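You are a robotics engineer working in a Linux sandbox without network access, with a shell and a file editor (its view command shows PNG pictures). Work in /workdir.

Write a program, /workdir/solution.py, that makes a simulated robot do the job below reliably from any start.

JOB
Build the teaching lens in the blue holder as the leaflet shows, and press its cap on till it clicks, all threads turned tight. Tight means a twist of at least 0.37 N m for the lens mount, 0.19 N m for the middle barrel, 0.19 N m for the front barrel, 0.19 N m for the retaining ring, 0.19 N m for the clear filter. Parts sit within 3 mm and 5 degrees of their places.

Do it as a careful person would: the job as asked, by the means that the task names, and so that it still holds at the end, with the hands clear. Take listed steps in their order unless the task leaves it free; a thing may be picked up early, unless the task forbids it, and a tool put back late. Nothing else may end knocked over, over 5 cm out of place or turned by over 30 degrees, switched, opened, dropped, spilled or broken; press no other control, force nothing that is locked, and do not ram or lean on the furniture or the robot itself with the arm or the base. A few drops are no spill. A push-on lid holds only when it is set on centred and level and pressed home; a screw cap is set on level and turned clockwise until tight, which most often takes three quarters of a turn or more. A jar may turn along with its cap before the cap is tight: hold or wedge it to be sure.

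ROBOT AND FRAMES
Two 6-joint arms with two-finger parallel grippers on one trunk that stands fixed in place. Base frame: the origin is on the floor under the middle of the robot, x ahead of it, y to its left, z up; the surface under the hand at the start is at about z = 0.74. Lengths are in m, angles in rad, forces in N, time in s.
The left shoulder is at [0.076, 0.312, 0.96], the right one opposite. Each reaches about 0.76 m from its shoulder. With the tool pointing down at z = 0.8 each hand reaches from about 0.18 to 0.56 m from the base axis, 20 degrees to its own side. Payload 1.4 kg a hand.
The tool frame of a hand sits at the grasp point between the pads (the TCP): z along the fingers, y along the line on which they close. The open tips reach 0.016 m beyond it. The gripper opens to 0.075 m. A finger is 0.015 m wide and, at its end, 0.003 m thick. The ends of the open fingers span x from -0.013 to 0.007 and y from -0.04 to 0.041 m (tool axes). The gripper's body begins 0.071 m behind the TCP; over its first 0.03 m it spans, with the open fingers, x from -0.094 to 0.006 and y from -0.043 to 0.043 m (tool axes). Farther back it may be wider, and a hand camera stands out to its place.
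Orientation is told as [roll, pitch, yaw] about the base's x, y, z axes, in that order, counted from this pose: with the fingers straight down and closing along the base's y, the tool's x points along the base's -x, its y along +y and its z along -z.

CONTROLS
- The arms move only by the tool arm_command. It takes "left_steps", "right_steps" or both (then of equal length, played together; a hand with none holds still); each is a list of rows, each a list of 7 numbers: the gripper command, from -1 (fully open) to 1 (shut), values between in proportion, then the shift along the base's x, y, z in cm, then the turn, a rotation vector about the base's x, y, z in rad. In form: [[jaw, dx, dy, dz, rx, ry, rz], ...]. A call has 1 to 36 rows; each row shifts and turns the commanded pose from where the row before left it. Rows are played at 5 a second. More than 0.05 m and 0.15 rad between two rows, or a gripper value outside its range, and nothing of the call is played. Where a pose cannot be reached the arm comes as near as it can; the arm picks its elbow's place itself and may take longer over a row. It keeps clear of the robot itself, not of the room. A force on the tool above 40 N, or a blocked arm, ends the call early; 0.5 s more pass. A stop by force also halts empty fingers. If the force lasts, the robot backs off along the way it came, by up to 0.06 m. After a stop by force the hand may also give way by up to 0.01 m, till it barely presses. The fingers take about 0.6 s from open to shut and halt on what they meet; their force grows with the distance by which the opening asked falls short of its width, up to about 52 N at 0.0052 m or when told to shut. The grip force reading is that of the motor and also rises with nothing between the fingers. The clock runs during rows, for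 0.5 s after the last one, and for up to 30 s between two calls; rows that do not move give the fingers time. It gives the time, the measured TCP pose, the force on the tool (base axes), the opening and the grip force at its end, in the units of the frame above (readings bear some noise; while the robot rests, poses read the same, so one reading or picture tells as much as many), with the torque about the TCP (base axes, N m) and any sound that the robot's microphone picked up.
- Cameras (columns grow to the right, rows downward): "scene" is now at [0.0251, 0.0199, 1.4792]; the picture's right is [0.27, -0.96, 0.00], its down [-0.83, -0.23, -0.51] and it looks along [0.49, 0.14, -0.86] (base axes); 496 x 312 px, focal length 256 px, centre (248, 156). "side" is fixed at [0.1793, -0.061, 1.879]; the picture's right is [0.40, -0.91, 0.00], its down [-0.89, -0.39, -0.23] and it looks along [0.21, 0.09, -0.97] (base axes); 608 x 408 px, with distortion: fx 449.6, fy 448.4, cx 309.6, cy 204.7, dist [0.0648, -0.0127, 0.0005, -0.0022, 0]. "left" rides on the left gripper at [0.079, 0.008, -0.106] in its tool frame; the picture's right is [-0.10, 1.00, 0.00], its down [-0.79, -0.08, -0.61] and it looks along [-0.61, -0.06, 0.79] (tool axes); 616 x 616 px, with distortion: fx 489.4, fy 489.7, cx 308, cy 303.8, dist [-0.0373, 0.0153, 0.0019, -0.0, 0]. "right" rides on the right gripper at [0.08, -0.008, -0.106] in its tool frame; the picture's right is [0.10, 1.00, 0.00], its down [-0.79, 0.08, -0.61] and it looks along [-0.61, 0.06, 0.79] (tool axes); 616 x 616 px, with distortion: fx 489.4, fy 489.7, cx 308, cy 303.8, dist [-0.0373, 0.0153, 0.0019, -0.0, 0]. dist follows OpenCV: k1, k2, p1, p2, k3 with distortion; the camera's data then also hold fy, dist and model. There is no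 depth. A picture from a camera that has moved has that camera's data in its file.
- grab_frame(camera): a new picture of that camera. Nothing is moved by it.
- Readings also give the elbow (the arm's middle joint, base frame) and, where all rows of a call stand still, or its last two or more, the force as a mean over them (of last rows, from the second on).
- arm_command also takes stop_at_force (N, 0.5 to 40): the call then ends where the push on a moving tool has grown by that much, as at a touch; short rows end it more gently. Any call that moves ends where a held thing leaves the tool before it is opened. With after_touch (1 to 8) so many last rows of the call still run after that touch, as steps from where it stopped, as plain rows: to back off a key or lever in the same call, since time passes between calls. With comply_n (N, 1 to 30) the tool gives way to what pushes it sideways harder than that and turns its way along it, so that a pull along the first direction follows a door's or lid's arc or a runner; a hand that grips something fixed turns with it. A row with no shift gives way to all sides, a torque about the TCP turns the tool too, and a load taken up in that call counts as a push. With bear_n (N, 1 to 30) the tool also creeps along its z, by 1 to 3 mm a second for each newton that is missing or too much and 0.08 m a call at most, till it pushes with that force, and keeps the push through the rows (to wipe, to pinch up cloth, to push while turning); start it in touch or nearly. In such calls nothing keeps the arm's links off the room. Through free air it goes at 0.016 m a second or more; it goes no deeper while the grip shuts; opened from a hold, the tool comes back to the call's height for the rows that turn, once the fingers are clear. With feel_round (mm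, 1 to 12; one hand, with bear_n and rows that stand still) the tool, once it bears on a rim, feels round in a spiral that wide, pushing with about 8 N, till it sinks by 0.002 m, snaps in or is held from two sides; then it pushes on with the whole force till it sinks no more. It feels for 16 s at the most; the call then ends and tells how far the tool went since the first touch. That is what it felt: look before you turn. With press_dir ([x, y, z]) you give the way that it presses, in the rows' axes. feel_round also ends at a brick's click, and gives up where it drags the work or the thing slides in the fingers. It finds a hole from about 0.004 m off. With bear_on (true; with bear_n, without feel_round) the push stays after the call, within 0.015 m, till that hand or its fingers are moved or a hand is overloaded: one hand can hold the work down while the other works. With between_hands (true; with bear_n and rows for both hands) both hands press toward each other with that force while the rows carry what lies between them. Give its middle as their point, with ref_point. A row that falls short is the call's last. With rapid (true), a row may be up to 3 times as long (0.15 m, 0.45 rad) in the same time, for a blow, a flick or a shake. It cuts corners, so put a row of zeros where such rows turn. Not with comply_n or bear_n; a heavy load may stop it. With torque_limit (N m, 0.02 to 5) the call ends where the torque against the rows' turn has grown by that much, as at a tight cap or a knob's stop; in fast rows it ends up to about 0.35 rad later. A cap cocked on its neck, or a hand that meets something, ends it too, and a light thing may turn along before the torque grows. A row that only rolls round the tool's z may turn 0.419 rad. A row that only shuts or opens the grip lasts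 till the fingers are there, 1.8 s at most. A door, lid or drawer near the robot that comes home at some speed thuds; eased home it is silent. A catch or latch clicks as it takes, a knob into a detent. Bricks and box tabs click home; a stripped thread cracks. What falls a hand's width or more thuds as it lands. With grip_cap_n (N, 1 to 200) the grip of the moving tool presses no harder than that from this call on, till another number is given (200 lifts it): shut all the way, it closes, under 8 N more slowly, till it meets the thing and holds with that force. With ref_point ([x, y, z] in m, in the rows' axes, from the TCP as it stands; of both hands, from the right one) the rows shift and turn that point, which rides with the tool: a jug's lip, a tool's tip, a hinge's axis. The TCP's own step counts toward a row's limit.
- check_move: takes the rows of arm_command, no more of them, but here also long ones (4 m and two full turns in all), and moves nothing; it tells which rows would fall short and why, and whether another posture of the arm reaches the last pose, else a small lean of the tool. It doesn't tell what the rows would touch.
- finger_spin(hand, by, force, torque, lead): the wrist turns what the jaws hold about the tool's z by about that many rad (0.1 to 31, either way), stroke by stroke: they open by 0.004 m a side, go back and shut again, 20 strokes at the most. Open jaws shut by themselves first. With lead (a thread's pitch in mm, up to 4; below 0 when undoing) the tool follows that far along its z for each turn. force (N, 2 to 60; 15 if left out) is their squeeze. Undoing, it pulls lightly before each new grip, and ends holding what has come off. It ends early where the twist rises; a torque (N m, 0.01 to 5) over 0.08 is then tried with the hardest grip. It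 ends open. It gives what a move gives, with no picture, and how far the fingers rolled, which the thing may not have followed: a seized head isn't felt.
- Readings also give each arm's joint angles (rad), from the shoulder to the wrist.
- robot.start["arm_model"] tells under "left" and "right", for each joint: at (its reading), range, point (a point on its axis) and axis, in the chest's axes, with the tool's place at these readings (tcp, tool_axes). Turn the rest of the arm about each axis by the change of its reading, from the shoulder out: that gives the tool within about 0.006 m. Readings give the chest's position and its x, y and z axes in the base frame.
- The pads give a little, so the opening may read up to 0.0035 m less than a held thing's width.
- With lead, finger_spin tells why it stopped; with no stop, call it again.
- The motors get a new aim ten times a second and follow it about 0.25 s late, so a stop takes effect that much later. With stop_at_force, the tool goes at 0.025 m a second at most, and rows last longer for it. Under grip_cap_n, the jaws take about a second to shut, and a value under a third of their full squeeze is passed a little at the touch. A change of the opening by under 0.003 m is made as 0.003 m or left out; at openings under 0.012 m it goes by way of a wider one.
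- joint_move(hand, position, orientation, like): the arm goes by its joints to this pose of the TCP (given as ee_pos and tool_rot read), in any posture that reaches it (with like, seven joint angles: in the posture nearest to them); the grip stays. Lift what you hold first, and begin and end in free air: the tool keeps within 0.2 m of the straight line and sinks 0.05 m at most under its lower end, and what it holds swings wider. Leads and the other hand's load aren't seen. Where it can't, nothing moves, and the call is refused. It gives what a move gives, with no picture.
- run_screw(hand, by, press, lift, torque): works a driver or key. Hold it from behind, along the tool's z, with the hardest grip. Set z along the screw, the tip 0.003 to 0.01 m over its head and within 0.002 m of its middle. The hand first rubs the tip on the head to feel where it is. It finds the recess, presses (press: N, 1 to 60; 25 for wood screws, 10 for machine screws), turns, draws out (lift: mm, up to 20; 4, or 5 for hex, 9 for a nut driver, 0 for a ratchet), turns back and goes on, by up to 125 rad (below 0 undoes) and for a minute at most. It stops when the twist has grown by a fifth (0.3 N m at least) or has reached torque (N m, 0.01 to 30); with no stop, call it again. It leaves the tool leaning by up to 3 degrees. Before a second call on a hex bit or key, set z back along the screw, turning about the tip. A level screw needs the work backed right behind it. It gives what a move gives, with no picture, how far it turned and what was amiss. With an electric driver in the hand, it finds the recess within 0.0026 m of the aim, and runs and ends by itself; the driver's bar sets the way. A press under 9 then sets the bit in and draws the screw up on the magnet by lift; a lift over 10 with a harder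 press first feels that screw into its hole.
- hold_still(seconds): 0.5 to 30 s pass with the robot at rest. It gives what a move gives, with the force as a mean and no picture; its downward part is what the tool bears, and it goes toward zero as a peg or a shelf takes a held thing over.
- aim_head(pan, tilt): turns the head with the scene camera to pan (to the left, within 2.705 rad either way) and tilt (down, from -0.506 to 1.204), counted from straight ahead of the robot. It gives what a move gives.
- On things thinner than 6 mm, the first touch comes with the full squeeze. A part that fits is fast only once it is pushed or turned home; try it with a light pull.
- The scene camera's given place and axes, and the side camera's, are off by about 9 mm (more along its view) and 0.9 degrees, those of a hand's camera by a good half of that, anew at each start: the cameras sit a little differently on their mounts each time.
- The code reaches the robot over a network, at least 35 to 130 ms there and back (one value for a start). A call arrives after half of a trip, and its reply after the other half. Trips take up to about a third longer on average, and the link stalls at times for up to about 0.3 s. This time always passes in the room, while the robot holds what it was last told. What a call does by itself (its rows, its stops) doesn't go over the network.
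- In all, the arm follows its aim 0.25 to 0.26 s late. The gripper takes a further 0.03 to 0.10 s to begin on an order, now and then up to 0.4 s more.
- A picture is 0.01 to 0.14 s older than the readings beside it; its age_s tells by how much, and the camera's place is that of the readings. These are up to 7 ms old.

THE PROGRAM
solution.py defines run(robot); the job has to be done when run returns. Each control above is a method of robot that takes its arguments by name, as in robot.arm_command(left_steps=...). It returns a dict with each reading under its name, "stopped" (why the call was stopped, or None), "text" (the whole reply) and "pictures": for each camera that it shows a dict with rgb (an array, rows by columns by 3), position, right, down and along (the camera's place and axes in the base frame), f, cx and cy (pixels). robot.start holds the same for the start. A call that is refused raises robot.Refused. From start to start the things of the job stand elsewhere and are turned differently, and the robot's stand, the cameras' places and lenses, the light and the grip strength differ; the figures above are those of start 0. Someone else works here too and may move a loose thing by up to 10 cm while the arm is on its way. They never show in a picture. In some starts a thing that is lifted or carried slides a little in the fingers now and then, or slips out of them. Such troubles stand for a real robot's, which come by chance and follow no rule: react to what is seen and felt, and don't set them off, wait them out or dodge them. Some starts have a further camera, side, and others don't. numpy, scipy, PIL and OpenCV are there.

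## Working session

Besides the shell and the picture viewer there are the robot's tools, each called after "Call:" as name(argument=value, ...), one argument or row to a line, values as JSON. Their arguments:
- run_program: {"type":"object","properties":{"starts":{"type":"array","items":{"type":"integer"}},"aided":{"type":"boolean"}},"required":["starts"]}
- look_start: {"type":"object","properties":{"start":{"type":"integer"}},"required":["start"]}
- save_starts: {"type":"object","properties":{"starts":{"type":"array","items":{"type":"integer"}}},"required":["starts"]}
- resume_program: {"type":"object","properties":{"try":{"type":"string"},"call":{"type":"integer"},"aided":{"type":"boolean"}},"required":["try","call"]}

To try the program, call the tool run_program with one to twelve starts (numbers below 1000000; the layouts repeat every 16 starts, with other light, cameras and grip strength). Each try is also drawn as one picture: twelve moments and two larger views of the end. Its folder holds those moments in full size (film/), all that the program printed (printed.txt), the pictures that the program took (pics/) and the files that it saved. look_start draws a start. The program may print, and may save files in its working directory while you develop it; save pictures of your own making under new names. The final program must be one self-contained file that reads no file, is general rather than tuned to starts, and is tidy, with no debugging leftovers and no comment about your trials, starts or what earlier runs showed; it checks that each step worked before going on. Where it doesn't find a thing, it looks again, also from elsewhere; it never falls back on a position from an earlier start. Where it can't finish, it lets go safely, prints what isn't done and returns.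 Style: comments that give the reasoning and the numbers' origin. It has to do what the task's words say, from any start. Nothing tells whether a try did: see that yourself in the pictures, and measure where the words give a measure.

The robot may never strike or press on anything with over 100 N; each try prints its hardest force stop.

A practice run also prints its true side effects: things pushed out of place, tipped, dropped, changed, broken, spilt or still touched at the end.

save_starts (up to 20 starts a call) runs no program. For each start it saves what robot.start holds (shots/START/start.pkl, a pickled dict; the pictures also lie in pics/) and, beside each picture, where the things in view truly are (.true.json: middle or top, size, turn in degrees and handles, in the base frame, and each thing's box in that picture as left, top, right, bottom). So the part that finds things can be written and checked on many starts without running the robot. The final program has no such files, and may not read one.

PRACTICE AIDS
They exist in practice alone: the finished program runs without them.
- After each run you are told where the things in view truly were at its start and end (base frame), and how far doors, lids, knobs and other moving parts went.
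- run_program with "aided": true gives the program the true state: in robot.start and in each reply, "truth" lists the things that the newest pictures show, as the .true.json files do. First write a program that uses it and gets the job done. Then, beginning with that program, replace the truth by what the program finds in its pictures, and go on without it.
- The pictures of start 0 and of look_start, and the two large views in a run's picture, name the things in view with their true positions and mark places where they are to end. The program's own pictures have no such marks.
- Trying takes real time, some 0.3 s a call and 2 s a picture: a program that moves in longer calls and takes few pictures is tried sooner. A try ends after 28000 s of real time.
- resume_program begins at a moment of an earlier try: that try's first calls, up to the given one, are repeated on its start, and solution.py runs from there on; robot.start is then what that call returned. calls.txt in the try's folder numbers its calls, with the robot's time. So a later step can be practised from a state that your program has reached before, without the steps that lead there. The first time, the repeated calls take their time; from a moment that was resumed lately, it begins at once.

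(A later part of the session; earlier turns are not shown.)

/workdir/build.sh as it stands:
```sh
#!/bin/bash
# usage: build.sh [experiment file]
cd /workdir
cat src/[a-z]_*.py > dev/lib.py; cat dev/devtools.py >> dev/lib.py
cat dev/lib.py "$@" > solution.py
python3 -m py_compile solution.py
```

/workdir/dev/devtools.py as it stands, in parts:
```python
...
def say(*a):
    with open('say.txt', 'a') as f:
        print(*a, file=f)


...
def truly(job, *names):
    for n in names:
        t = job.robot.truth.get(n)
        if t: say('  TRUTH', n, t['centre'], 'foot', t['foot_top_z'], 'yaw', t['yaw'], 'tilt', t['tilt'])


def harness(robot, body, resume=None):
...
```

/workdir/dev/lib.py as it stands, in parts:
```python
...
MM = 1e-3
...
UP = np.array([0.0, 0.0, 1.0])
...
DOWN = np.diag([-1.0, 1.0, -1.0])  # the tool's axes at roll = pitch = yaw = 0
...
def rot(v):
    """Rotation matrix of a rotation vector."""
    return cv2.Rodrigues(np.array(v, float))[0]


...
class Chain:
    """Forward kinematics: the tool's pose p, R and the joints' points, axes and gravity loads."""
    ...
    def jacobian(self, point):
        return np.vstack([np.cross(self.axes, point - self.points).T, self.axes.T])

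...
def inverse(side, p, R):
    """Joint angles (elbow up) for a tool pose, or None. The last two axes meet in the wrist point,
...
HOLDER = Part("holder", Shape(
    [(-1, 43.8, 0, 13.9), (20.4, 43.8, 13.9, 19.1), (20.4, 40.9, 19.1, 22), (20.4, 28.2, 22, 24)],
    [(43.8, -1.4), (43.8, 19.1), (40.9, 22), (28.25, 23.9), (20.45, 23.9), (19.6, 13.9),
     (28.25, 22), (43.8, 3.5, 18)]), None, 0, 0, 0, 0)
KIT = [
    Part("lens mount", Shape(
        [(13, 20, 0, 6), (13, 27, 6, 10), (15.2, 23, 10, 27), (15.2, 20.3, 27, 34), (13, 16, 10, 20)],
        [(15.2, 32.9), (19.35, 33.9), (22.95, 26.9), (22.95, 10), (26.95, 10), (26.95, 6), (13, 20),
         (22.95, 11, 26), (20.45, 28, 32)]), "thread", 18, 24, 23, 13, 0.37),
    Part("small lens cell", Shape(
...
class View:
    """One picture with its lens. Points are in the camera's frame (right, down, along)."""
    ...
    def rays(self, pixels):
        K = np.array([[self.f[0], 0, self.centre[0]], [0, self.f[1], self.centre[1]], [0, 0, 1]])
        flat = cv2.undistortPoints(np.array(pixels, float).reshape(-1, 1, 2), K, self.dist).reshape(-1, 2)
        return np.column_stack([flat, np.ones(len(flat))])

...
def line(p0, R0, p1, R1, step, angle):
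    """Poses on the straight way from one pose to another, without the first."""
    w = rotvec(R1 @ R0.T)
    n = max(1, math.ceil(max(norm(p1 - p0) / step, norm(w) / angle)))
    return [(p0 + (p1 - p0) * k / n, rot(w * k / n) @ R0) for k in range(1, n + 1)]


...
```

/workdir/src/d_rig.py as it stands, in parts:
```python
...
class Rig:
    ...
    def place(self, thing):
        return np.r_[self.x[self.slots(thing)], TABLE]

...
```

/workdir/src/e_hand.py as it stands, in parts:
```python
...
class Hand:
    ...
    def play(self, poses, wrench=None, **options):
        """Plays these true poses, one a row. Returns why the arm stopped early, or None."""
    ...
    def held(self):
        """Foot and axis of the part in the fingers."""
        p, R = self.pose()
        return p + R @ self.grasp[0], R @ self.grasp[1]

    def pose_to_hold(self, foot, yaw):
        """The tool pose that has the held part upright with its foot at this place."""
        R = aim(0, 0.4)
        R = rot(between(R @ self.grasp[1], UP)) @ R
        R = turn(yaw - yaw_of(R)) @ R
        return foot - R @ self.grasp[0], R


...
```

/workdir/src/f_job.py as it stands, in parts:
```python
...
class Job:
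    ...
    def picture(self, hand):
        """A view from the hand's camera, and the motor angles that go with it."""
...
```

```bash
cd /workdir && cat > dev/x2.py <<'EOF'


def body(job):
    hand = job.hands['left']; part = KIT[0]; H = job.rig.place(HOLDER); yaw = 0.27
    def at(z, y, n=3, pic=False):
        hand.play([hand.pose_to_hold(H + UP * z * MM, y)] * n); say('   cmd z', z, 'yaw %.2f' % y, 'foot', (hand.held()[0] - H) * 1e3)
        if pic: job.picture(hand); truly(job, part.name)
    for z in (24, 20, 14, 8, 2, -4): at(z, yaw, 4, z in (14, 2, -4))
    for z in (10, 20, 26, 32): at(z, yaw, 4, z in (20, 32))
    for z in (24, 18, 10): at(z, yaw, 4, z == 10)
    for k in range(1, 5): at(12, yaw - 0.08 * k, 3, k == 4)
    y = yaw - 0.32
    for z in (20, 28, 36, 24, 14): at(z, y, 4, z == 36)
    for k in range(1, 21): at(14, y - 0.06 * k, 3, k % 2 == 0)
    y -= 1.2
    for k in range(1, 13): at(16, y + 0.06 * k, 3, k % 2 == 0)


def run(robot):
    harness(robot, body, ('011_start14', 36))
EOF
./build.sh dev/x0.py dev/x2.py
```

```text
(no output)
```

Call:
resume_program(
  try="011_start14",
  call=36,
  aided=true,
)

```text
start 14: the program ran to its end; ended at 110 s after 78 calls; force stops 0; side effects: tl mount is still touched; picture: runs/012_start14/film.png
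truly, at the start (base frame, m): small lens cell middle [0.424, 0.2, 0.752], turned 112.0 degrees; aperture ring middle [0.415, 0.34, 0.749], turned -3.0 degrees; iris unit middle [0.363, 0.527, 0.749], turned 15.0 degrees; flat lens cell middle [0.479, -0.199, 0.747], turned 12.0 degrees; focus ring middle [0.578, 0.036, 0.752], turned 171.0 degrees; large lens cell middle [0.519, 0.261, 0.75], turned 164.0 degrees; lens mount middle [0.349, 0.241, 0.757], turned 1.0 degrees; middle barrel middle [0.357, -0.194, 0.76], turned -3.0 degrees; front barrel middle [0.424, -0.085, 0.762], turned -38.0 degrees; retaining ring middle [0.568, -0.128, 0.751], turned -76.0 degrees; clear filter middle [0.396, 0.114, 0.745], turned -73.0 degrees; front cap middle [0.593, 0.158, 0.746], turned -164.0 degrees
truly, at the end (base frame, m): small lens cell middle [0.424, 0.2, 0.752], turned 112.0 degrees; aperture ring middle [0.415, 0.34, 0.749], turned -3.0 degrees; iris unit middle [0.363, 0.527, 0.749], turned 15.0 degrees; flat lens cell middle [0.479, -0.199, 0.747], turned 12.0 degrees; focus ring middle [0.578, 0.036, 0.752], turned 171.0 degrees; large lens cell middle [0.519, 0.261, 0.75], turned 164.0 degrees; lens mount middle [0.52, 0.14, 0.775], turned 0.0 degrees; middle barrel middle [0.357, -0.194, 0.76], turned -3.0 degrees; front barrel middle [0.424, -0.085, 0.762], turned -38.0 degrees; retaining ring middle [0.568, -0.128, 0.751], turned -76.0 degrees; clear filter middle [0.396, 0.114, 0.745], turned -73.0 degrees; front cap middle [0.593, 0.158, 0.746], turned -164.0 degrees; leaflet middle [0.805, 0.112, 0.873], turned -90.0 degrees
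```

```bash
cd /workdir && ls runs | tail -1; cat runs/$(ls runs | tail -1)/say.txt | grep -v picture | sed 's/op 0.04.*//' | awk '/^#/{printf "\n%s",$0;next}{printf " |%s",$0}' | cut -c1-280
```

```text
012_start14

#37 t=41 l rows 4 p [0.5159 0.1382 0.7971] yaw 0.27 F [-0.28, -0.07, -0.19] T [-0.01, 0.01, 0.0]  |   cmd z 24 yaw 0.27 foot [ 1.78   -0.3409 28.9169]
#38 t=43 l rows 4 p [0.5154 0.1384 0.7914] yaw 0.27 F [0.46, -0.16, -0.32] T [0.02, 0.0, 0.01]  |   cmd z 20 yaw 0.27 foot [ 1.6278 -0.3751 23.8903]
#39 t=44 l rows 4 p [0.5168 0.1379 0.7902] yaw 0.27 F [-0.26, -0.14, 1.34] T [0.0, -0.01, 0.01]  |   cmd z 14 yaw 0.27 foot [ 3.5231 -0.9442 22.8619] |  TRUTH lens mount [0.524, 0.14, 0.781] foot [0.763, 0.798] yaw 27.0 tilt 1
#41 t=46 l rows 4 p [0.5175 0.1377 0.7904] yaw 0.27 F [-1.59, 0.02, 4.91] T [0.08, -0.01, 0.02]  |   cmd z 8 yaw 0.27 foot [ 3.6311 -1.2506 22.6146]
#42 t=47 l rows 4 p [0.5179 0.1376 0.7905] yaw 0.27 F [-1.89, -0.64, 7.45] T [0.13, -0.03, 0.07]  |   cmd z 2 yaw 0.27 foot [ 3.9303 -1.1508 22.3117] |  TRUTH lens mount [0.525, 0.14, 0.781] foot [0.763, 0.799] yaw 27.0 tilt 1
#44 t=48 l rows 4 p [0.5177 0.1378 0.79  ] yaw 0.27 F [-3.15, -0.22, 11.08] T [0.13, 0.01, 0.08]  |   cmd z -4 yaw 0.27 foot [ 4.1122 -0.8876 22.0401] |  TRUTH lens mount [0.525, 0.14, 0.781] foot [0.763, 0.799] yaw 27.0 tilt 1
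#46 t=50 l rows 4 p [0.5176 0.1383 0.7904] yaw 0.27 F [-0.65, -0.75, 3.51] T [0.06, -0.01, 0.06]  |   cmd z 10 yaw 0.27 foot [ 4.1367 -0.9227 22.7555]
#47 t=51 l rows 4 p [0.5175 0.1373 0.7909] yaw 0.26 F [-0.42, -0.11, -0.29] T [-0.01, -0.04, -0.03]  |   cmd z 20 yaw 0.27 foot [ 4.0367 -1.0227 23.0561] |  TRUTH lens mount [0.525, 0.14, 0.781] foot [0.763, 0.799] yaw 27.0 tilt 1
#49 t=53 l rows 4 p [0.5141 0.1388 0.7911] yaw 0.26 F [1.06, -0.47, -1.47] T [0.02, -0.02, 0.02]  |   cmd z 26 yaw 0.27 foot [ 0.0116  0.3491 23.4568]
#50 t=54 l rows 4 p [0.5119 0.1396 0.795 ] yaw 0.26 F [-0.13, 0.05, -1.51] T [0.02, 0.0, -0.01]  |   cmd z 32 yaw 0.27 foot [-2.6275  1.3308 26.7811] |  TRUTH lens mount [0.518, 0.142, 0.784] foot [0.767, 0.801] yaw 27.0 tilt 0
#52 t=56 l rows 4 p [0.5132 0.1392 0.7934] yaw 0.26 F [0.16, -0.23, -0.3] T [-0.04, 0.0, 0.01]  |   cmd z 24 yaw 0.27 foot [-0.764   0.8142 25.179 ]
#53 t=57 l rows 4 p [0.5133 0.1391 0.7898] yaw 0.26 F [0.37, -0.39, -0.31] T [0.03, 0.03, -0.01]  |   cmd z 18 yaw 0.27 foot [-0.2496  0.6984 22.3228]
#54 t=58 l rows 4 p [0.5138 0.139  0.7891] yaw 0.26 F [-1.57, -0.02, 3.66] T [-0.02, -0.06, 0.02]  |   cmd z 10 yaw 0.27 foot [-0.2125 -0.2755 20.9442] |  TRUTH lens mount [0.521, 0.14, 0.779] foot [0.762, 0.796] yaw 27.0 tilt 1
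#56 t=60 l rows 3 p [0.5128 0.139  0.785 ] yaw 0.19 F [1.75, -1.11, 0.53] T [0.06, 0.22, 0.02]  |   cmd z 12 yaw 0.19 foot [-0.5988 -0.1612 17.5774]
#57 t=61 l rows 3 p [0.5131 0.1394 0.7854] yaw 0.12 F [-0.6, -0.58, 1.76] T [-0.09, -0.1, 0.04]  |   cmd z 12 yaw 0.11 foot [-0.7632 -0.4806 17.4572]
#58 t=62 l rows 3 p [0.5129 0.1397 0.785 ] yaw 0.04 F [-1.83, 0.55, 1.59] T [-0.2, -0.18, 0.04]  |   cmd z 12 yaw 0.03 foot [-0.7486 -0.2658 17.5752]
#59 t=63 l rows 3 p [0.5125 0.1404 0.7852] yaw -0.04 F [-1.89, 0.72, 1.37] T [-0.13, -0.22, 0.05]  |   cmd z 12 yaw -0.05 foot [-0.7914 -0.3786 17.5696] |  TRUTH lens mount [0.52, 0.14, 0.775] foot [0.758, 0.792] yaw 10.0 tilt 0
#61 t=64 l rows 4 p [0.513  0.1397 0.7858] yaw -0.04 F [-0.64, 0.2, -2.39] T [0.03, -0.22, -0.01]  |   cmd z 20 yaw -0.05 foot [-0.8853 -0.462  17.9734]
#62 t=66 l rows 4 p [0.5128 0.1395 0.7862] yaw -0.04 F [0.84, -0.55, -6.25] T [0.02, -0.22, 0.04]  |   cmd z 28 yaw -0.05 foot [-0.9926 -0.3722 18.2751]
#63 t=67 l rows 4 p [0.5126 0.1402 0.7861] yaw -0.04 F [1.83, -1.36, -10.47] T [0.09, -0.22, 0.02]  |   cmd z 36 yaw -0.05 foot [-0.6944  0.2291 18.7735] |  TRUTH lens mount [0.52, 0.14, 0.775] foot [0.758, 0.792] yaw 10.0 tilt 0
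#65 t=69 l rows 4 p [0.5128 0.1401 0.7857] yaw -0.04 F [0.47, -0.57, -3.3] T [0.08, -0.01, 0.03]  |   cmd z 24 yaw -0.05 foot [-0.783 -0.132 17.973]
#66 t=70 l rows 4 p [0.5131 0.1406 0.7857] yaw -0.05 F [-0.65, -0.66, 1.23] T [0.08, -0.03, 0.03]  |   cmd z 14 yaw -0.05 foot [-0.727   0.1842 17.4801]
#67 t=71 l rows 3 p [0.5132 0.1411 0.7851] yaw -0.11 F [-0.09, -0.69, 1.95] T [0.0, -0.23, 0.02]  |   cmd z 14 yaw -0.11 foot [-0.6971  0.0977 17.573 ]
#68 t=72 l rows 3 p [0.5131 0.1412 0.7855] yaw -0.17 F [-1.47, -0.6, 1.5] T [0.06, -0.22, 0.06]  |   cmd z 14 yaw -0.17 foot [-0.6404  0.0663 17.5259] |  TRUTH lens mount [0.52, 0.14, 0.775] foot [0.758, 0.792] yaw 2.0 tilt 0
#70 t=74 l rows 3 p [0.5133 0.1415 0.7855] yaw -0.23 F [-2.77, 0.5, 0.48] T [-0.11, -0.29, 0.01]  |   cmd z 14 yaw -0.23 foot [-0.7713 -0.0413 17.3945]
#71 t=75 l rows 3 p [0.5132 0.1418 0.7855] yaw -0.28 F [-1.43, -0.2, -0.03] T [0.07, -0.23, 0.03]  |   cmd z 14 yaw -0.29 foot [-0.7231  0.0102 17.3004] |  TRUTH lens mount [0.52, 0.14, 0.775] foot [0.758, 0.792] yaw -4.0 tilt 0
#73 t=76 l rows 3 p [0.5136 0.1424 0.7855] yaw -0.35 F [-1.65, 0.21, -0.38] T [0.04, -0.3, 0.04]  |   cmd z 14 yaw -0.35 foot [-0.647  -0.0011 17.4093]
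#74 t=77 l rows 3 p [0.5137 0.1429 0.7855] yaw -0.41 F [-2.07, 0.15, 0.25] T [0.04, -0.15, 0.04]  |   cmd z 14 yaw -0.41 foot [-0.6024 -0.0755 17.3057] |  TRUTH lens mount [0.52, 0.14, 0.775] foot [0.758, 0.792] yaw -11.0 tilt 0
#76 t=79 l rows 3 p [0.5139 0.1428 0.7855] yaw -0.46 F [-1.79, -0.11, 0.02] T [0.12, 0.04, 0.04]  |   cmd z 14 yaw -0.47 foot [-0.5884 -0.1331 17.3189]
#77 t=80 l rows 3 p [0.5139 0.1432 0.7855] yaw -0.52 F [-1.26, -0.86, -0.83] T [0.09, 0.21, 0.13]  |   cmd z 14 yaw -0.53 foot [-0.658  -0.2339 17.2262] |  TRUTH lens mount [0.52, 0.14, 0.775] foot [0.758, 0.792] yaw -17.0 tilt 0
#79 t=81 l rows 3 p [0.5137 0.1428 0.7854] yaw -0.58 F [-2.0, -0.01, -0.54] T [0.1, 0.15, 0.16]  |   cmd z 14 yaw -0.59 foot [-0.675  -0.2645 17.1339]
#80 t=82 l rows 3 p [0.5145 0.1441 0.7852] yaw -0.63 F [-2.61, -0.25, -0.07] T [0.12, -0.11, 0.24]  |   cmd z 14 yaw -0.65 foot [-0.6884 -0.2707 17.0386] |  TRUTH lens mount [0.52, 0.14, 0.775] foot [0.758, 0.792] yaw -24.0 tilt 0
#82 t=84 l rows 3 p [0.5144 0.144  0.7853] yaw -0.69 F [-3.7, -0.16, -0.18] T [0.18, -0.33, 0.31]  |   cmd z 14 yaw -0.71 foot [-0.61   -0.3063 17.5268]
#83 t=85 l rows 3 p [0.5141 0.1437 0.785 ] yaw -0.74 F [-1.0, -1.15, -1.47] T [0.15, 0.2, 0.21]  |   cmd z 14 yaw -0.77 foot [-0.684  -0.3333 17.6257] |  TRUTH lens mount [0.52, 0.14, 0.775] foot [0.758, 0.792] yaw -30.0 tilt 0
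#85 t=86 l rows 3 p [0.515  0.1443 0.7853] yaw -0.80 F [-2.95, -0.16, -0.37] T [0.18, -0.19, 0.28]  |   cmd z 14 yaw -0.83 foot [-0.5782 -0.3403 17.2993]
#86 t=87 l rows 3 p [0.5153 0.1441 0.7853] yaw -0.86 F [-5.32, -0.47, -0.35] T [0.2, -0.68, 0.35]  |   cmd z 14 yaw -0.89 foot [-0.5137 -0.194  17.2246] |  TRUTH lens mount [0.52, 0.14, 0.775] foot [0.758, 0.792] yaw -37.0 tilt 0
#88 t=88 l rows 3 p [0.5155 0.1451 0.7847] yaw -0.89 F [-3.73, -2.19, 0.66] T [0.31, -0.48, 0.76]  |   cmd z 14 yaw -0.95 foot [-0.7865 -0.0324 16.9494]
#89 t=90 l rows 3 p [0.5156 0.1443 0.7848] yaw -0.91 F [-3.45, -2.64, -0.7] T [0.31, -0.33, 1.04]  |   cmd z 14 yaw -1.01 foot [-0.6319 -0.6232 16.7959] |  TRUTH lens mount [0.52, 0.14, 0.775] foot [0.758, 0.792] yaw -38.0 tilt 0
#91 t=91 l rows 3 p [0.5165 0.1433 0.7848] yaw -0.97 F [-3.22, -2.49, -0.98] T [0.25, -0.22, 1.14]  |   cmd z 14 yaw -1.07 foot [ 0.0647 -1.939  16.8369]
#92 t=92 l rows 3 p [0.5171 0.1446 0.7848] yaw -1.05 F [-0.79, -1.53, 0.9] T [0.09, -0.06, 0.83]  |   cmd z 14 yaw -1.13 foot [-0.4887 -1.779  16.9088] |  TRUTH lens mount [0.52, 0.14, 0.775] foot [0.758, 0.792] yaw -38.0 tilt 0
#94 t=93 l rows 3 p [0.5178 0.1437 0.7848] yaw -1.12 F [-3.44, -1.72, -0.78] T [0.2, -0.21, 0.71]  |   cmd z 14 yaw -1.19 foot [ 0.0422 -2.2491 16.9907]
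#95 t=95 l rows 3 p [0.5182 0.1417 0.7845] yaw -1.21 F [-2.69, -1.36, -0.7] T [0.11, -0.12, 0.45]  |   cmd z 14 yaw -1.25 foot [ 0.8071 -4.3333 16.7991] |  TRUTH lens mount [0.52, 0.14, 0.775] foot [0.758, 0.792] yaw -38.0 tilt 0
#97 t=96 l rows 3 p [0.5183 0.142  0.7851] yaw -1.21 F [3.21, -0.89, -0.08] T [-0.15, 0.49, -0.21]  |   cmd z 16 yaw -1.19 foot [ 0.7845 -4.2759 16.9887]
#98 t=97 l rows 3 p [0.5181 0.1422 0.7845] yaw -1.16 F [2.78, 0.02, -0.13] T [-0.08, 0.4, -0.35]  |   cmd z 16 yaw -1.13 foot [ 1.0031 -4.3633 16.9814] |  TRUTH lens mount [0.52, 0.14, 0.775] foot [0.758, 0.792] yaw -35.0 tilt 0
#100 t=98 l rows 3 p [0.5183 0.1424 0.7849] yaw -1.11 F [2.19, -0.34, 0.32] T [-0.01, 0.17, -0.34]  |   cmd z 16 yaw -1.07 foot [ 1.188  -4.308  17.0122]
#101 t=100 l rows 3 p [0.518  0.1419 0.7853] yaw -1.04 F [3.55, -1.18, -0.26] T [-0.05, 0.26, -0.24]  |   cmd z 16 yaw -1.01 foot [ 1.5624 -4.1409 17.1658] |  TRUTH lens mount [0.52, 0.14, 0.775] foot [0.758, 0.792] yaw -29.0 tilt 0
#103 t=101 l rows 3 p [0.518  0.142  0.7853] yaw -0.98 F [1.8, -0.47, 0.17] T [-0.03, 0.06, -0.23]  |   cmd z 16 yaw -0.95 foot [ 1.6433 -3.8182 17.2976]
#104 t=102 l rows 3 p [0.5181 0.1414 0.7856] yaw -0.92 F [1.21, -0.16, -0.19] T [-0.07, -0.15, -0.19]  |   cmd z 16 yaw -0.89 foot [ 1.6397 -4.2381 17.2673] |  TRUTH lens mount [0.52, 0.14, 0.775] foot [0.758, 0.792] yaw -22.0 tilt 0
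#106 t=104 l rows 3 p [0.5179 0.1409 0.7856] yaw -0.85 F [2.14, -0.47, -0.84] T [-0.12, 0.26, -0.14]  |   cmd z 16 yaw -0.83 foot [ 1.8284 -4.0503 17.4033]
#107 t=105 l rows 3 p [0.5176 0.1413 0.785 ] yaw -0.79 F [0.57, -0.27, 0.6] T [-0.06, -0.18, -0.15]  |   cmd z 16 yaw -0.77 foot [ 2.0983 -3.8299 17.4132] |  TRUTH lens mount [0.52, 0.14, 0.775] foot [0.758, 0.792] yaw -14.0 tilt 0
#109 t=106 l rows 3 p [0.5171 0.1415 0.7847] yaw -0.73 F [2.5, -1.22, -0.91] T [0.05, 0.05, -0.01]  |   cmd z 16 yaw -0.71 foot [ 2.5275 -3.2276 17.5478]
#110 t=107 l rows 3 p [0.5175 0.1414 0.7853] yaw -0.67 F [1.44, -1.08, -1.29] T [0.05, 0.07, -0.01]  |   cmd z 16 yaw -0.65 foot [ 2.7186 -2.7713 17.5637] |  TRUTH lens mount [0.52, 0.14, 0.775] foot [0.758, 0.792] yaw -7.0 tilt 0
#112 t=108 l rows 3 p [0.5171 0.1415 0.7849] yaw -0.61 F [0.82, -0.79, -1.85] T [0.13, -0.01, -0.05]  |   cmd z 16 yaw -0.59 foot [ 2.7482 -2.6913 17.5662]
#113 t=110 l rows 3 p [0.517  0.1415 0.785 ] yaw -0.55 F [0.18, -0.87, -1.77] T [0.11, -0.1, -0.04]  |   cmd z 16 yaw -0.53 foot [ 2.7637 -2.4971 17.5665] |  TRUTH lens mount [0.52, 0.14, 0.775] foot [0.758, 0.792] yaw 0.0 tilt 0
```

```bash
cd /workdir/dev && cat > t16.py <<'EOF'
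from lib import *
import sys,cv2
X=[];Y=[]
for run in sys.argv[1:]:
  for e in pickle.load(open(f'../runs/{run}/log.pkl','rb')):
    if e['name']!='arm_command' or 'left_steps' not in e['k'] or e['r']['stopped']: continue
    p,R=e['cmd0']
    for r in e['k']['left_steps']: p=p+np.array(r[1:4])/100;R=rot(r[4:])@R
    r=e['r'];qm=inverse('left',np.array(r['left_ee_pos']),Rotation.from_euler('xyz',r['left_tool_rot']).as_matrix()@DOWN);qc=inverse('left',p,R)
    c=Chain('left',qm);X.append(qc-qm);Y.append(-c.jacobian(c.p).T@np.r_[r.get('left_mean force') or r['left_force'],r['left_ft_torque']])
X=np.array(X);Y=np.array(Y);row=[]
for j in range(6):
    k,b=np.polyfit(X[:,j],Y[:,j],1);print(j,'k %.1f b %.2f res %.2f  range'%(k,b,np.std(Y[:,j]-k*X[:,j]-b)),X[:,j].min(),X[:,j].max(),Y[:,j].min(),Y[:,j].max())
    im=np.full((400,300,3),255,np.uint8);cv2.line(im,(150,0),(150,400),(200,200,200));cv2.line(im,(0,200),(300,200),(200,200,200))
    for x,y in zip(X[:,j],Y[:,j]): cv2.circle(im,(int(150+x/abs(X[:,j]).max()*140),int(200-y/abs(Y[:,j]).max()*190)),2,(255,0,0),-1)
    row.append(im)
cv2.imwrite('../v/a.png',np.hstack(row))
EOF
python3 t16.py 011_start14 012_start14
```

```text
0 k 41.1 b -0.13 res 0.19  range -0.007586440171837405 0.005290296196077959 -0.8323700000000007 0.21550000000000008
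1 k 72.3 b -0.25 res 0.65  range -0.03320033255732202 0.04256615926445695 -4.296962109887317 4.637150543479524
2 k 46.7 b 0.03 res 0.54  range -0.027476151065413124 0.018828477417345724 -1.9049861902923886 1.974020392459315
3 k -0.4 b -0.11 res 0.32  range -0.05640730954211204 0.04622669118427103 -0.7889746036505387 0.6524170776588957
4 k 3.6 b 0.02 res 0.07  range -0.028502316206116207 0.0292495766157419 -0.144065579358894 0.29754465153365384
5 k 9.3 b -0.01 res 0.05  range -0.112404952666592 0.031183588455079403 -1.1041139747728972 0.3293859887717745
```

View /workdir/v/a.png

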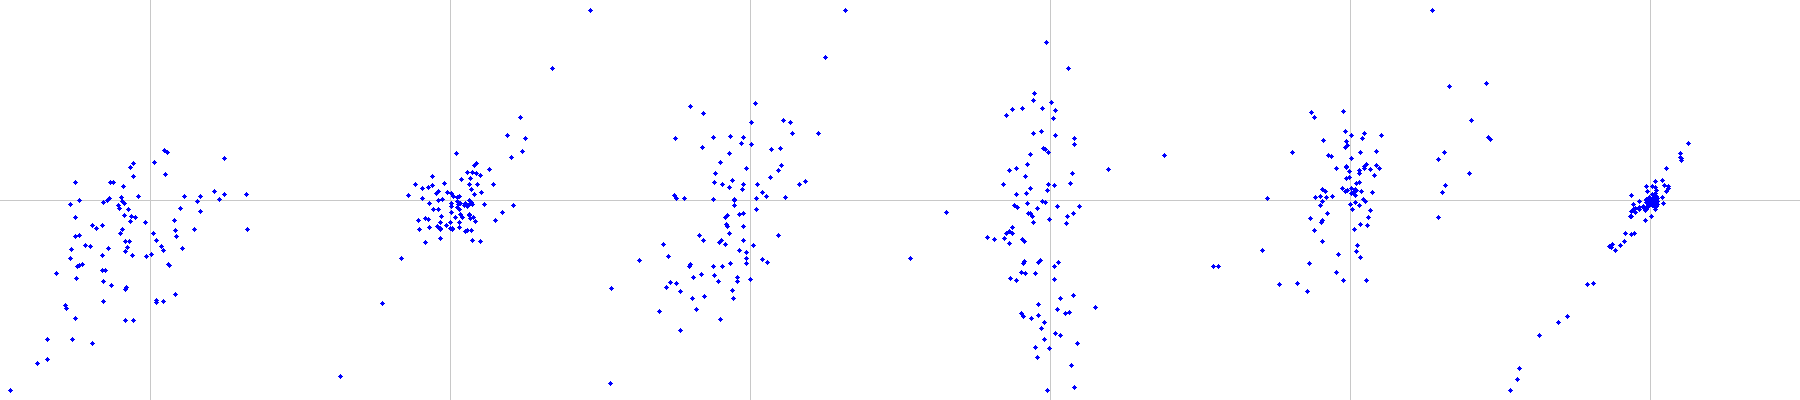

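```bash
cd /workdir/dev && cat > t17.py <<'EOF'
from lib import *
import sys,cv2
for run in sys.argv[1:]:
  for e in pickle.load(open(f'../runs/{run}/log.pkl','rb')):
    if e['name']!='arm_command' or 'left_steps' not in e['k'] or e['r']['stopped']: continue
    p,R=e['cmd0']
    for r in e['k']['left_steps']: p=p+np.array(r[1:4])/100;R=rot(r[4:])@R
    r=e['r'];qm=inverse('left',np.array(r['left_ee_pos']),Rotation.from_euler('xyz',r['left_tool_rot']).as_matrix()@DOWN);qc=inverse('left',p,R)
    c=Chain('left',qm);w=np.r_[r.get('left_mean force') or r['left_force'],r['left_ft_torque']]
    if abs(w[2])>2.5 or abs(w[5])>0.6:
        J=c.jacobian(c.p);print(e['n'],'dq',((qc-qm)*1e3).round(0),'tau',(-J.T@w).round(2),'w',w,'K10',(-np.linalg.solve(J.T,(qc-qm)*[80,80,80,10,10,10])).round(2),'K40',(-np.linalg.solve(J.T,(qc-qm)*[80,80,80,40,10,10])).round(1)[:3])
EOF
python3 t17.py 012_start14
```

```text
41 dq [ -1.  21.   8. -25.   1.   2.] tau [-0.23  2.02  0.8  -0.16 -0.08  0.03] w [-1.59  0.02  4.91  0.08 -0.01  0.02] K10 [-1.2   0.14  4.46  0.01  0.18  0.02] K40 [ 0.8 -1.2  6.7]
42 dq [ -1.  31.  15. -42.   2.   3.] tau [-0.53  3.2   1.48 -0.05 -0.07 -0.02] w [-1.89 -0.64  7.45  0.13 -0.03  0.07] K10 [ 0.08 -0.44  6.95  0.18  0.77  0.12] K40 [ 3.5 -2.6 10.6]
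44 dq [ -1.  43.  19. -56.  -1.   2.] tau [-0.53  4.64  1.97 -0.24 -0.13  0.01] w [-3.15 -0.22 11.08  0.13  0.01  0.08] K10 [-0.67 -0.35  9.31  0.2   0.85  0.16] K40 [ 3.9 -3.3 14.2]
46 dq [ -1.  18.   7. -19.  -1.   4.] tau [-0.39  1.57  0.83  0.07  0.02 -0.05] w [-0.65 -0.75  3.51  0.06 -0.01  0.06] K10 [-0.98  0.12  3.6   0.02  0.12 -0.  ] K40 [ 0.5 -0.9  5.2]
54 dq [ -3.  23.  -9. -16.   1.   3.] tau [-0.24  1.51  0.54 -0.13  0.02 -0.01] w [-1.57 -0.02  3.66 -0.02 -0.06  0.02] K10 [-10.51   4.07   2.88  -0.88  -2.25  -0.37] K40 [-9.2  3.2  4.3]
62 dq [ -4. -20. -18.  24.  -5. -13.] tau [-0.08 -2.53 -1.16  0.13  0.   -0.06] w [ 0.84 -0.55 -6.25  0.02 -0.22  0.04] K10 [-4.21  0.69 -5.2  -0.31 -1.48  0.03] K40 [-6.1  1.7 -7.2]
63 dq [ -3. -33. -27.  46.  -4. -12.] tau [-0.31 -4.3  -1.9   0.18  0.07 -0.05] w [  1.83  -1.36 -10.47   0.09  -0.22   0.02] K10 [-6.13  1.84 -8.56 -0.64 -2.34 -0.07] K40 [ -9.9   3.7 -12.6]
65 dq [ -4. -15. -12.  12.  -6. -13.] tau [-0.16 -1.44 -0.69 -0.03  0.02 -0.02] w [ 0.47 -0.57 -3.3   0.08 -0.01  0.03] K10 [-2.61  0.05 -3.52 -0.11 -0.9   0.09] K40 [-3.6  0.5 -4.5]
88 dq [ -8.   0.   1. -10. -28. -66.] tau [-0.83  0.17 -0.47 -0.3  -0.1  -0.68] w [-3.73 -2.19  0.66  0.31 -0.48  0.76] K10 [-0.29 -2.84  0.4   0.59  0.08  0.75] K40 [ 0.6 -3.   1.2]
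89 dq [  -6.    3.   -6.    4.  -29. -105.] tau [-0.72 -0.54 -0.84 -0.41 -0.1  -0.98] w [-3.45 -2.64 -0.7   0.31 -0.33  1.04] K10 [-5.29 -2.12 -0.26  0.16 -1.22  1.32] K40 [-5.7 -2.1 -0.6]
91 dq [  -4.    1.   -3.    8.  -18. -112.] tau [-0.52 -0.73 -0.94 -0.47 -0.08 -1.1 ] w [-3.22 -2.49 -0.98  0.25 -0.22  1.14] K10 [-3.23 -2.47 -0.43  0.15 -0.74  1.33] K40 [-4.  -2.4 -1.1]
92 dq [ -2.  -2.   2.  -2.  -8. -89.] tau [-0.    0.4   0.16 -0.01 -0.03 -0.79] w [-0.79 -1.53  0.9   0.09 -0.06  0.83] K10 [ 0.71 -2.57 -0.04  0.31  0.28  0.89] K40 [ 0.9 -2.6  0.1]
94 dq [ -3.   1.  -3.   4.  -5. -73.] tau [-0.63 -0.71 -1.03 -0.56  0.01 -0.71] w [-3.44 -1.72 -0.78  0.2  -0.21  0.71] K10 [-2.76 -1.53 -0.32  0.03 -0.62  0.9 ] K40 [-3.2 -1.5 -0.7]
```

```bash
cd /workdir/dev && cat > t18.py <<'EOF'
from lib import *
L=pickle.load(open('../runs/010_start5/log.pkl','rb'))
# stand's top front edge as planes through each camera
def ray(e,u,v):
    V=View(e['pic']);return V.given[0],V.given[1]@V.rays([615-u,615-v])[0]
for e,pts in((L[0],[(143,422),(0,540)]),(L[4],[(790-616,993-616),(0,1170-616)])):
    for uv in pts:
        o,d=ray(e,*uv);print(o,[(z,(o+d*(z-o[2])/d[2]).round(3)) for z in(0.86,0.88,0.893)])
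r=pickle.load(open('../shots/0/start.pkl','rb'));V=View(r['pictures']['scene'])
for uv in((115,215),(250,250),(430,298),(48,297)):
    d=V.given[1]@V.rays(uv)[0];o=V.given[0];print([(z,(o+d*(z-o[2])/d[2]).round(3)) for z in(0.86,0.88,0.893)])
EOF
python3 t18.py
```

```text
[ 0.3217 -0.2517  0.9967] [(0.86, array([0.167, 0.377, 0.86 ])), (0.88, array([0.189, 0.285, 0.88 ])), (0.893, array([0.204, 0.225, 0.893]))]
[ 0.3217 -0.2517  0.9967] [(0.86, array([0.175, 0.038, 0.86 ])), (0.88, array([ 0.196, -0.004,  0.88 ])), (0.893, array([ 0.21 , -0.032,  0.893]))]
[ 0.3024 -0.3314  0.9479] [(0.86, array([0.17, 0.36, 0.86])), (0.88, array([0.2  , 0.202, 0.88 ])), (0.893, array([0.22 , 0.1  , 0.893]))]
[ 0.3024 -0.3314  0.9479] [(0.86, array([ 0.216, -0.158,  0.86 ])), (0.88, array([ 0.235, -0.197,  0.88 ])), (0.893, array([ 0.248, -0.223,  0.893]))]
[(0.86, array([0.126, 0.389, 0.86 ])), (0.88, array([0.122, 0.377, 0.88 ])), (0.893, array([0.12 , 0.37 , 0.893]))]
[(0.86, array([0.136, 0.046, 0.86 ])), (0.88, array([0.133, 0.045, 0.88 ])), (0.893, array([0.13 , 0.045, 0.893]))]
[(0.86, array([ 0.146, -0.346,  0.86 ])), (0.88, array([ 0.142, -0.334,  0.88 ])), (0.893, array([ 0.139, -0.326,  0.893]))]
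[(0.86, array([-0.071,  0.433,  0.86 ])), (0.88, array([-0.068,  0.419,  0.88 ])), (0.893, array([-0.066,  0.411,  0.893]))]
```

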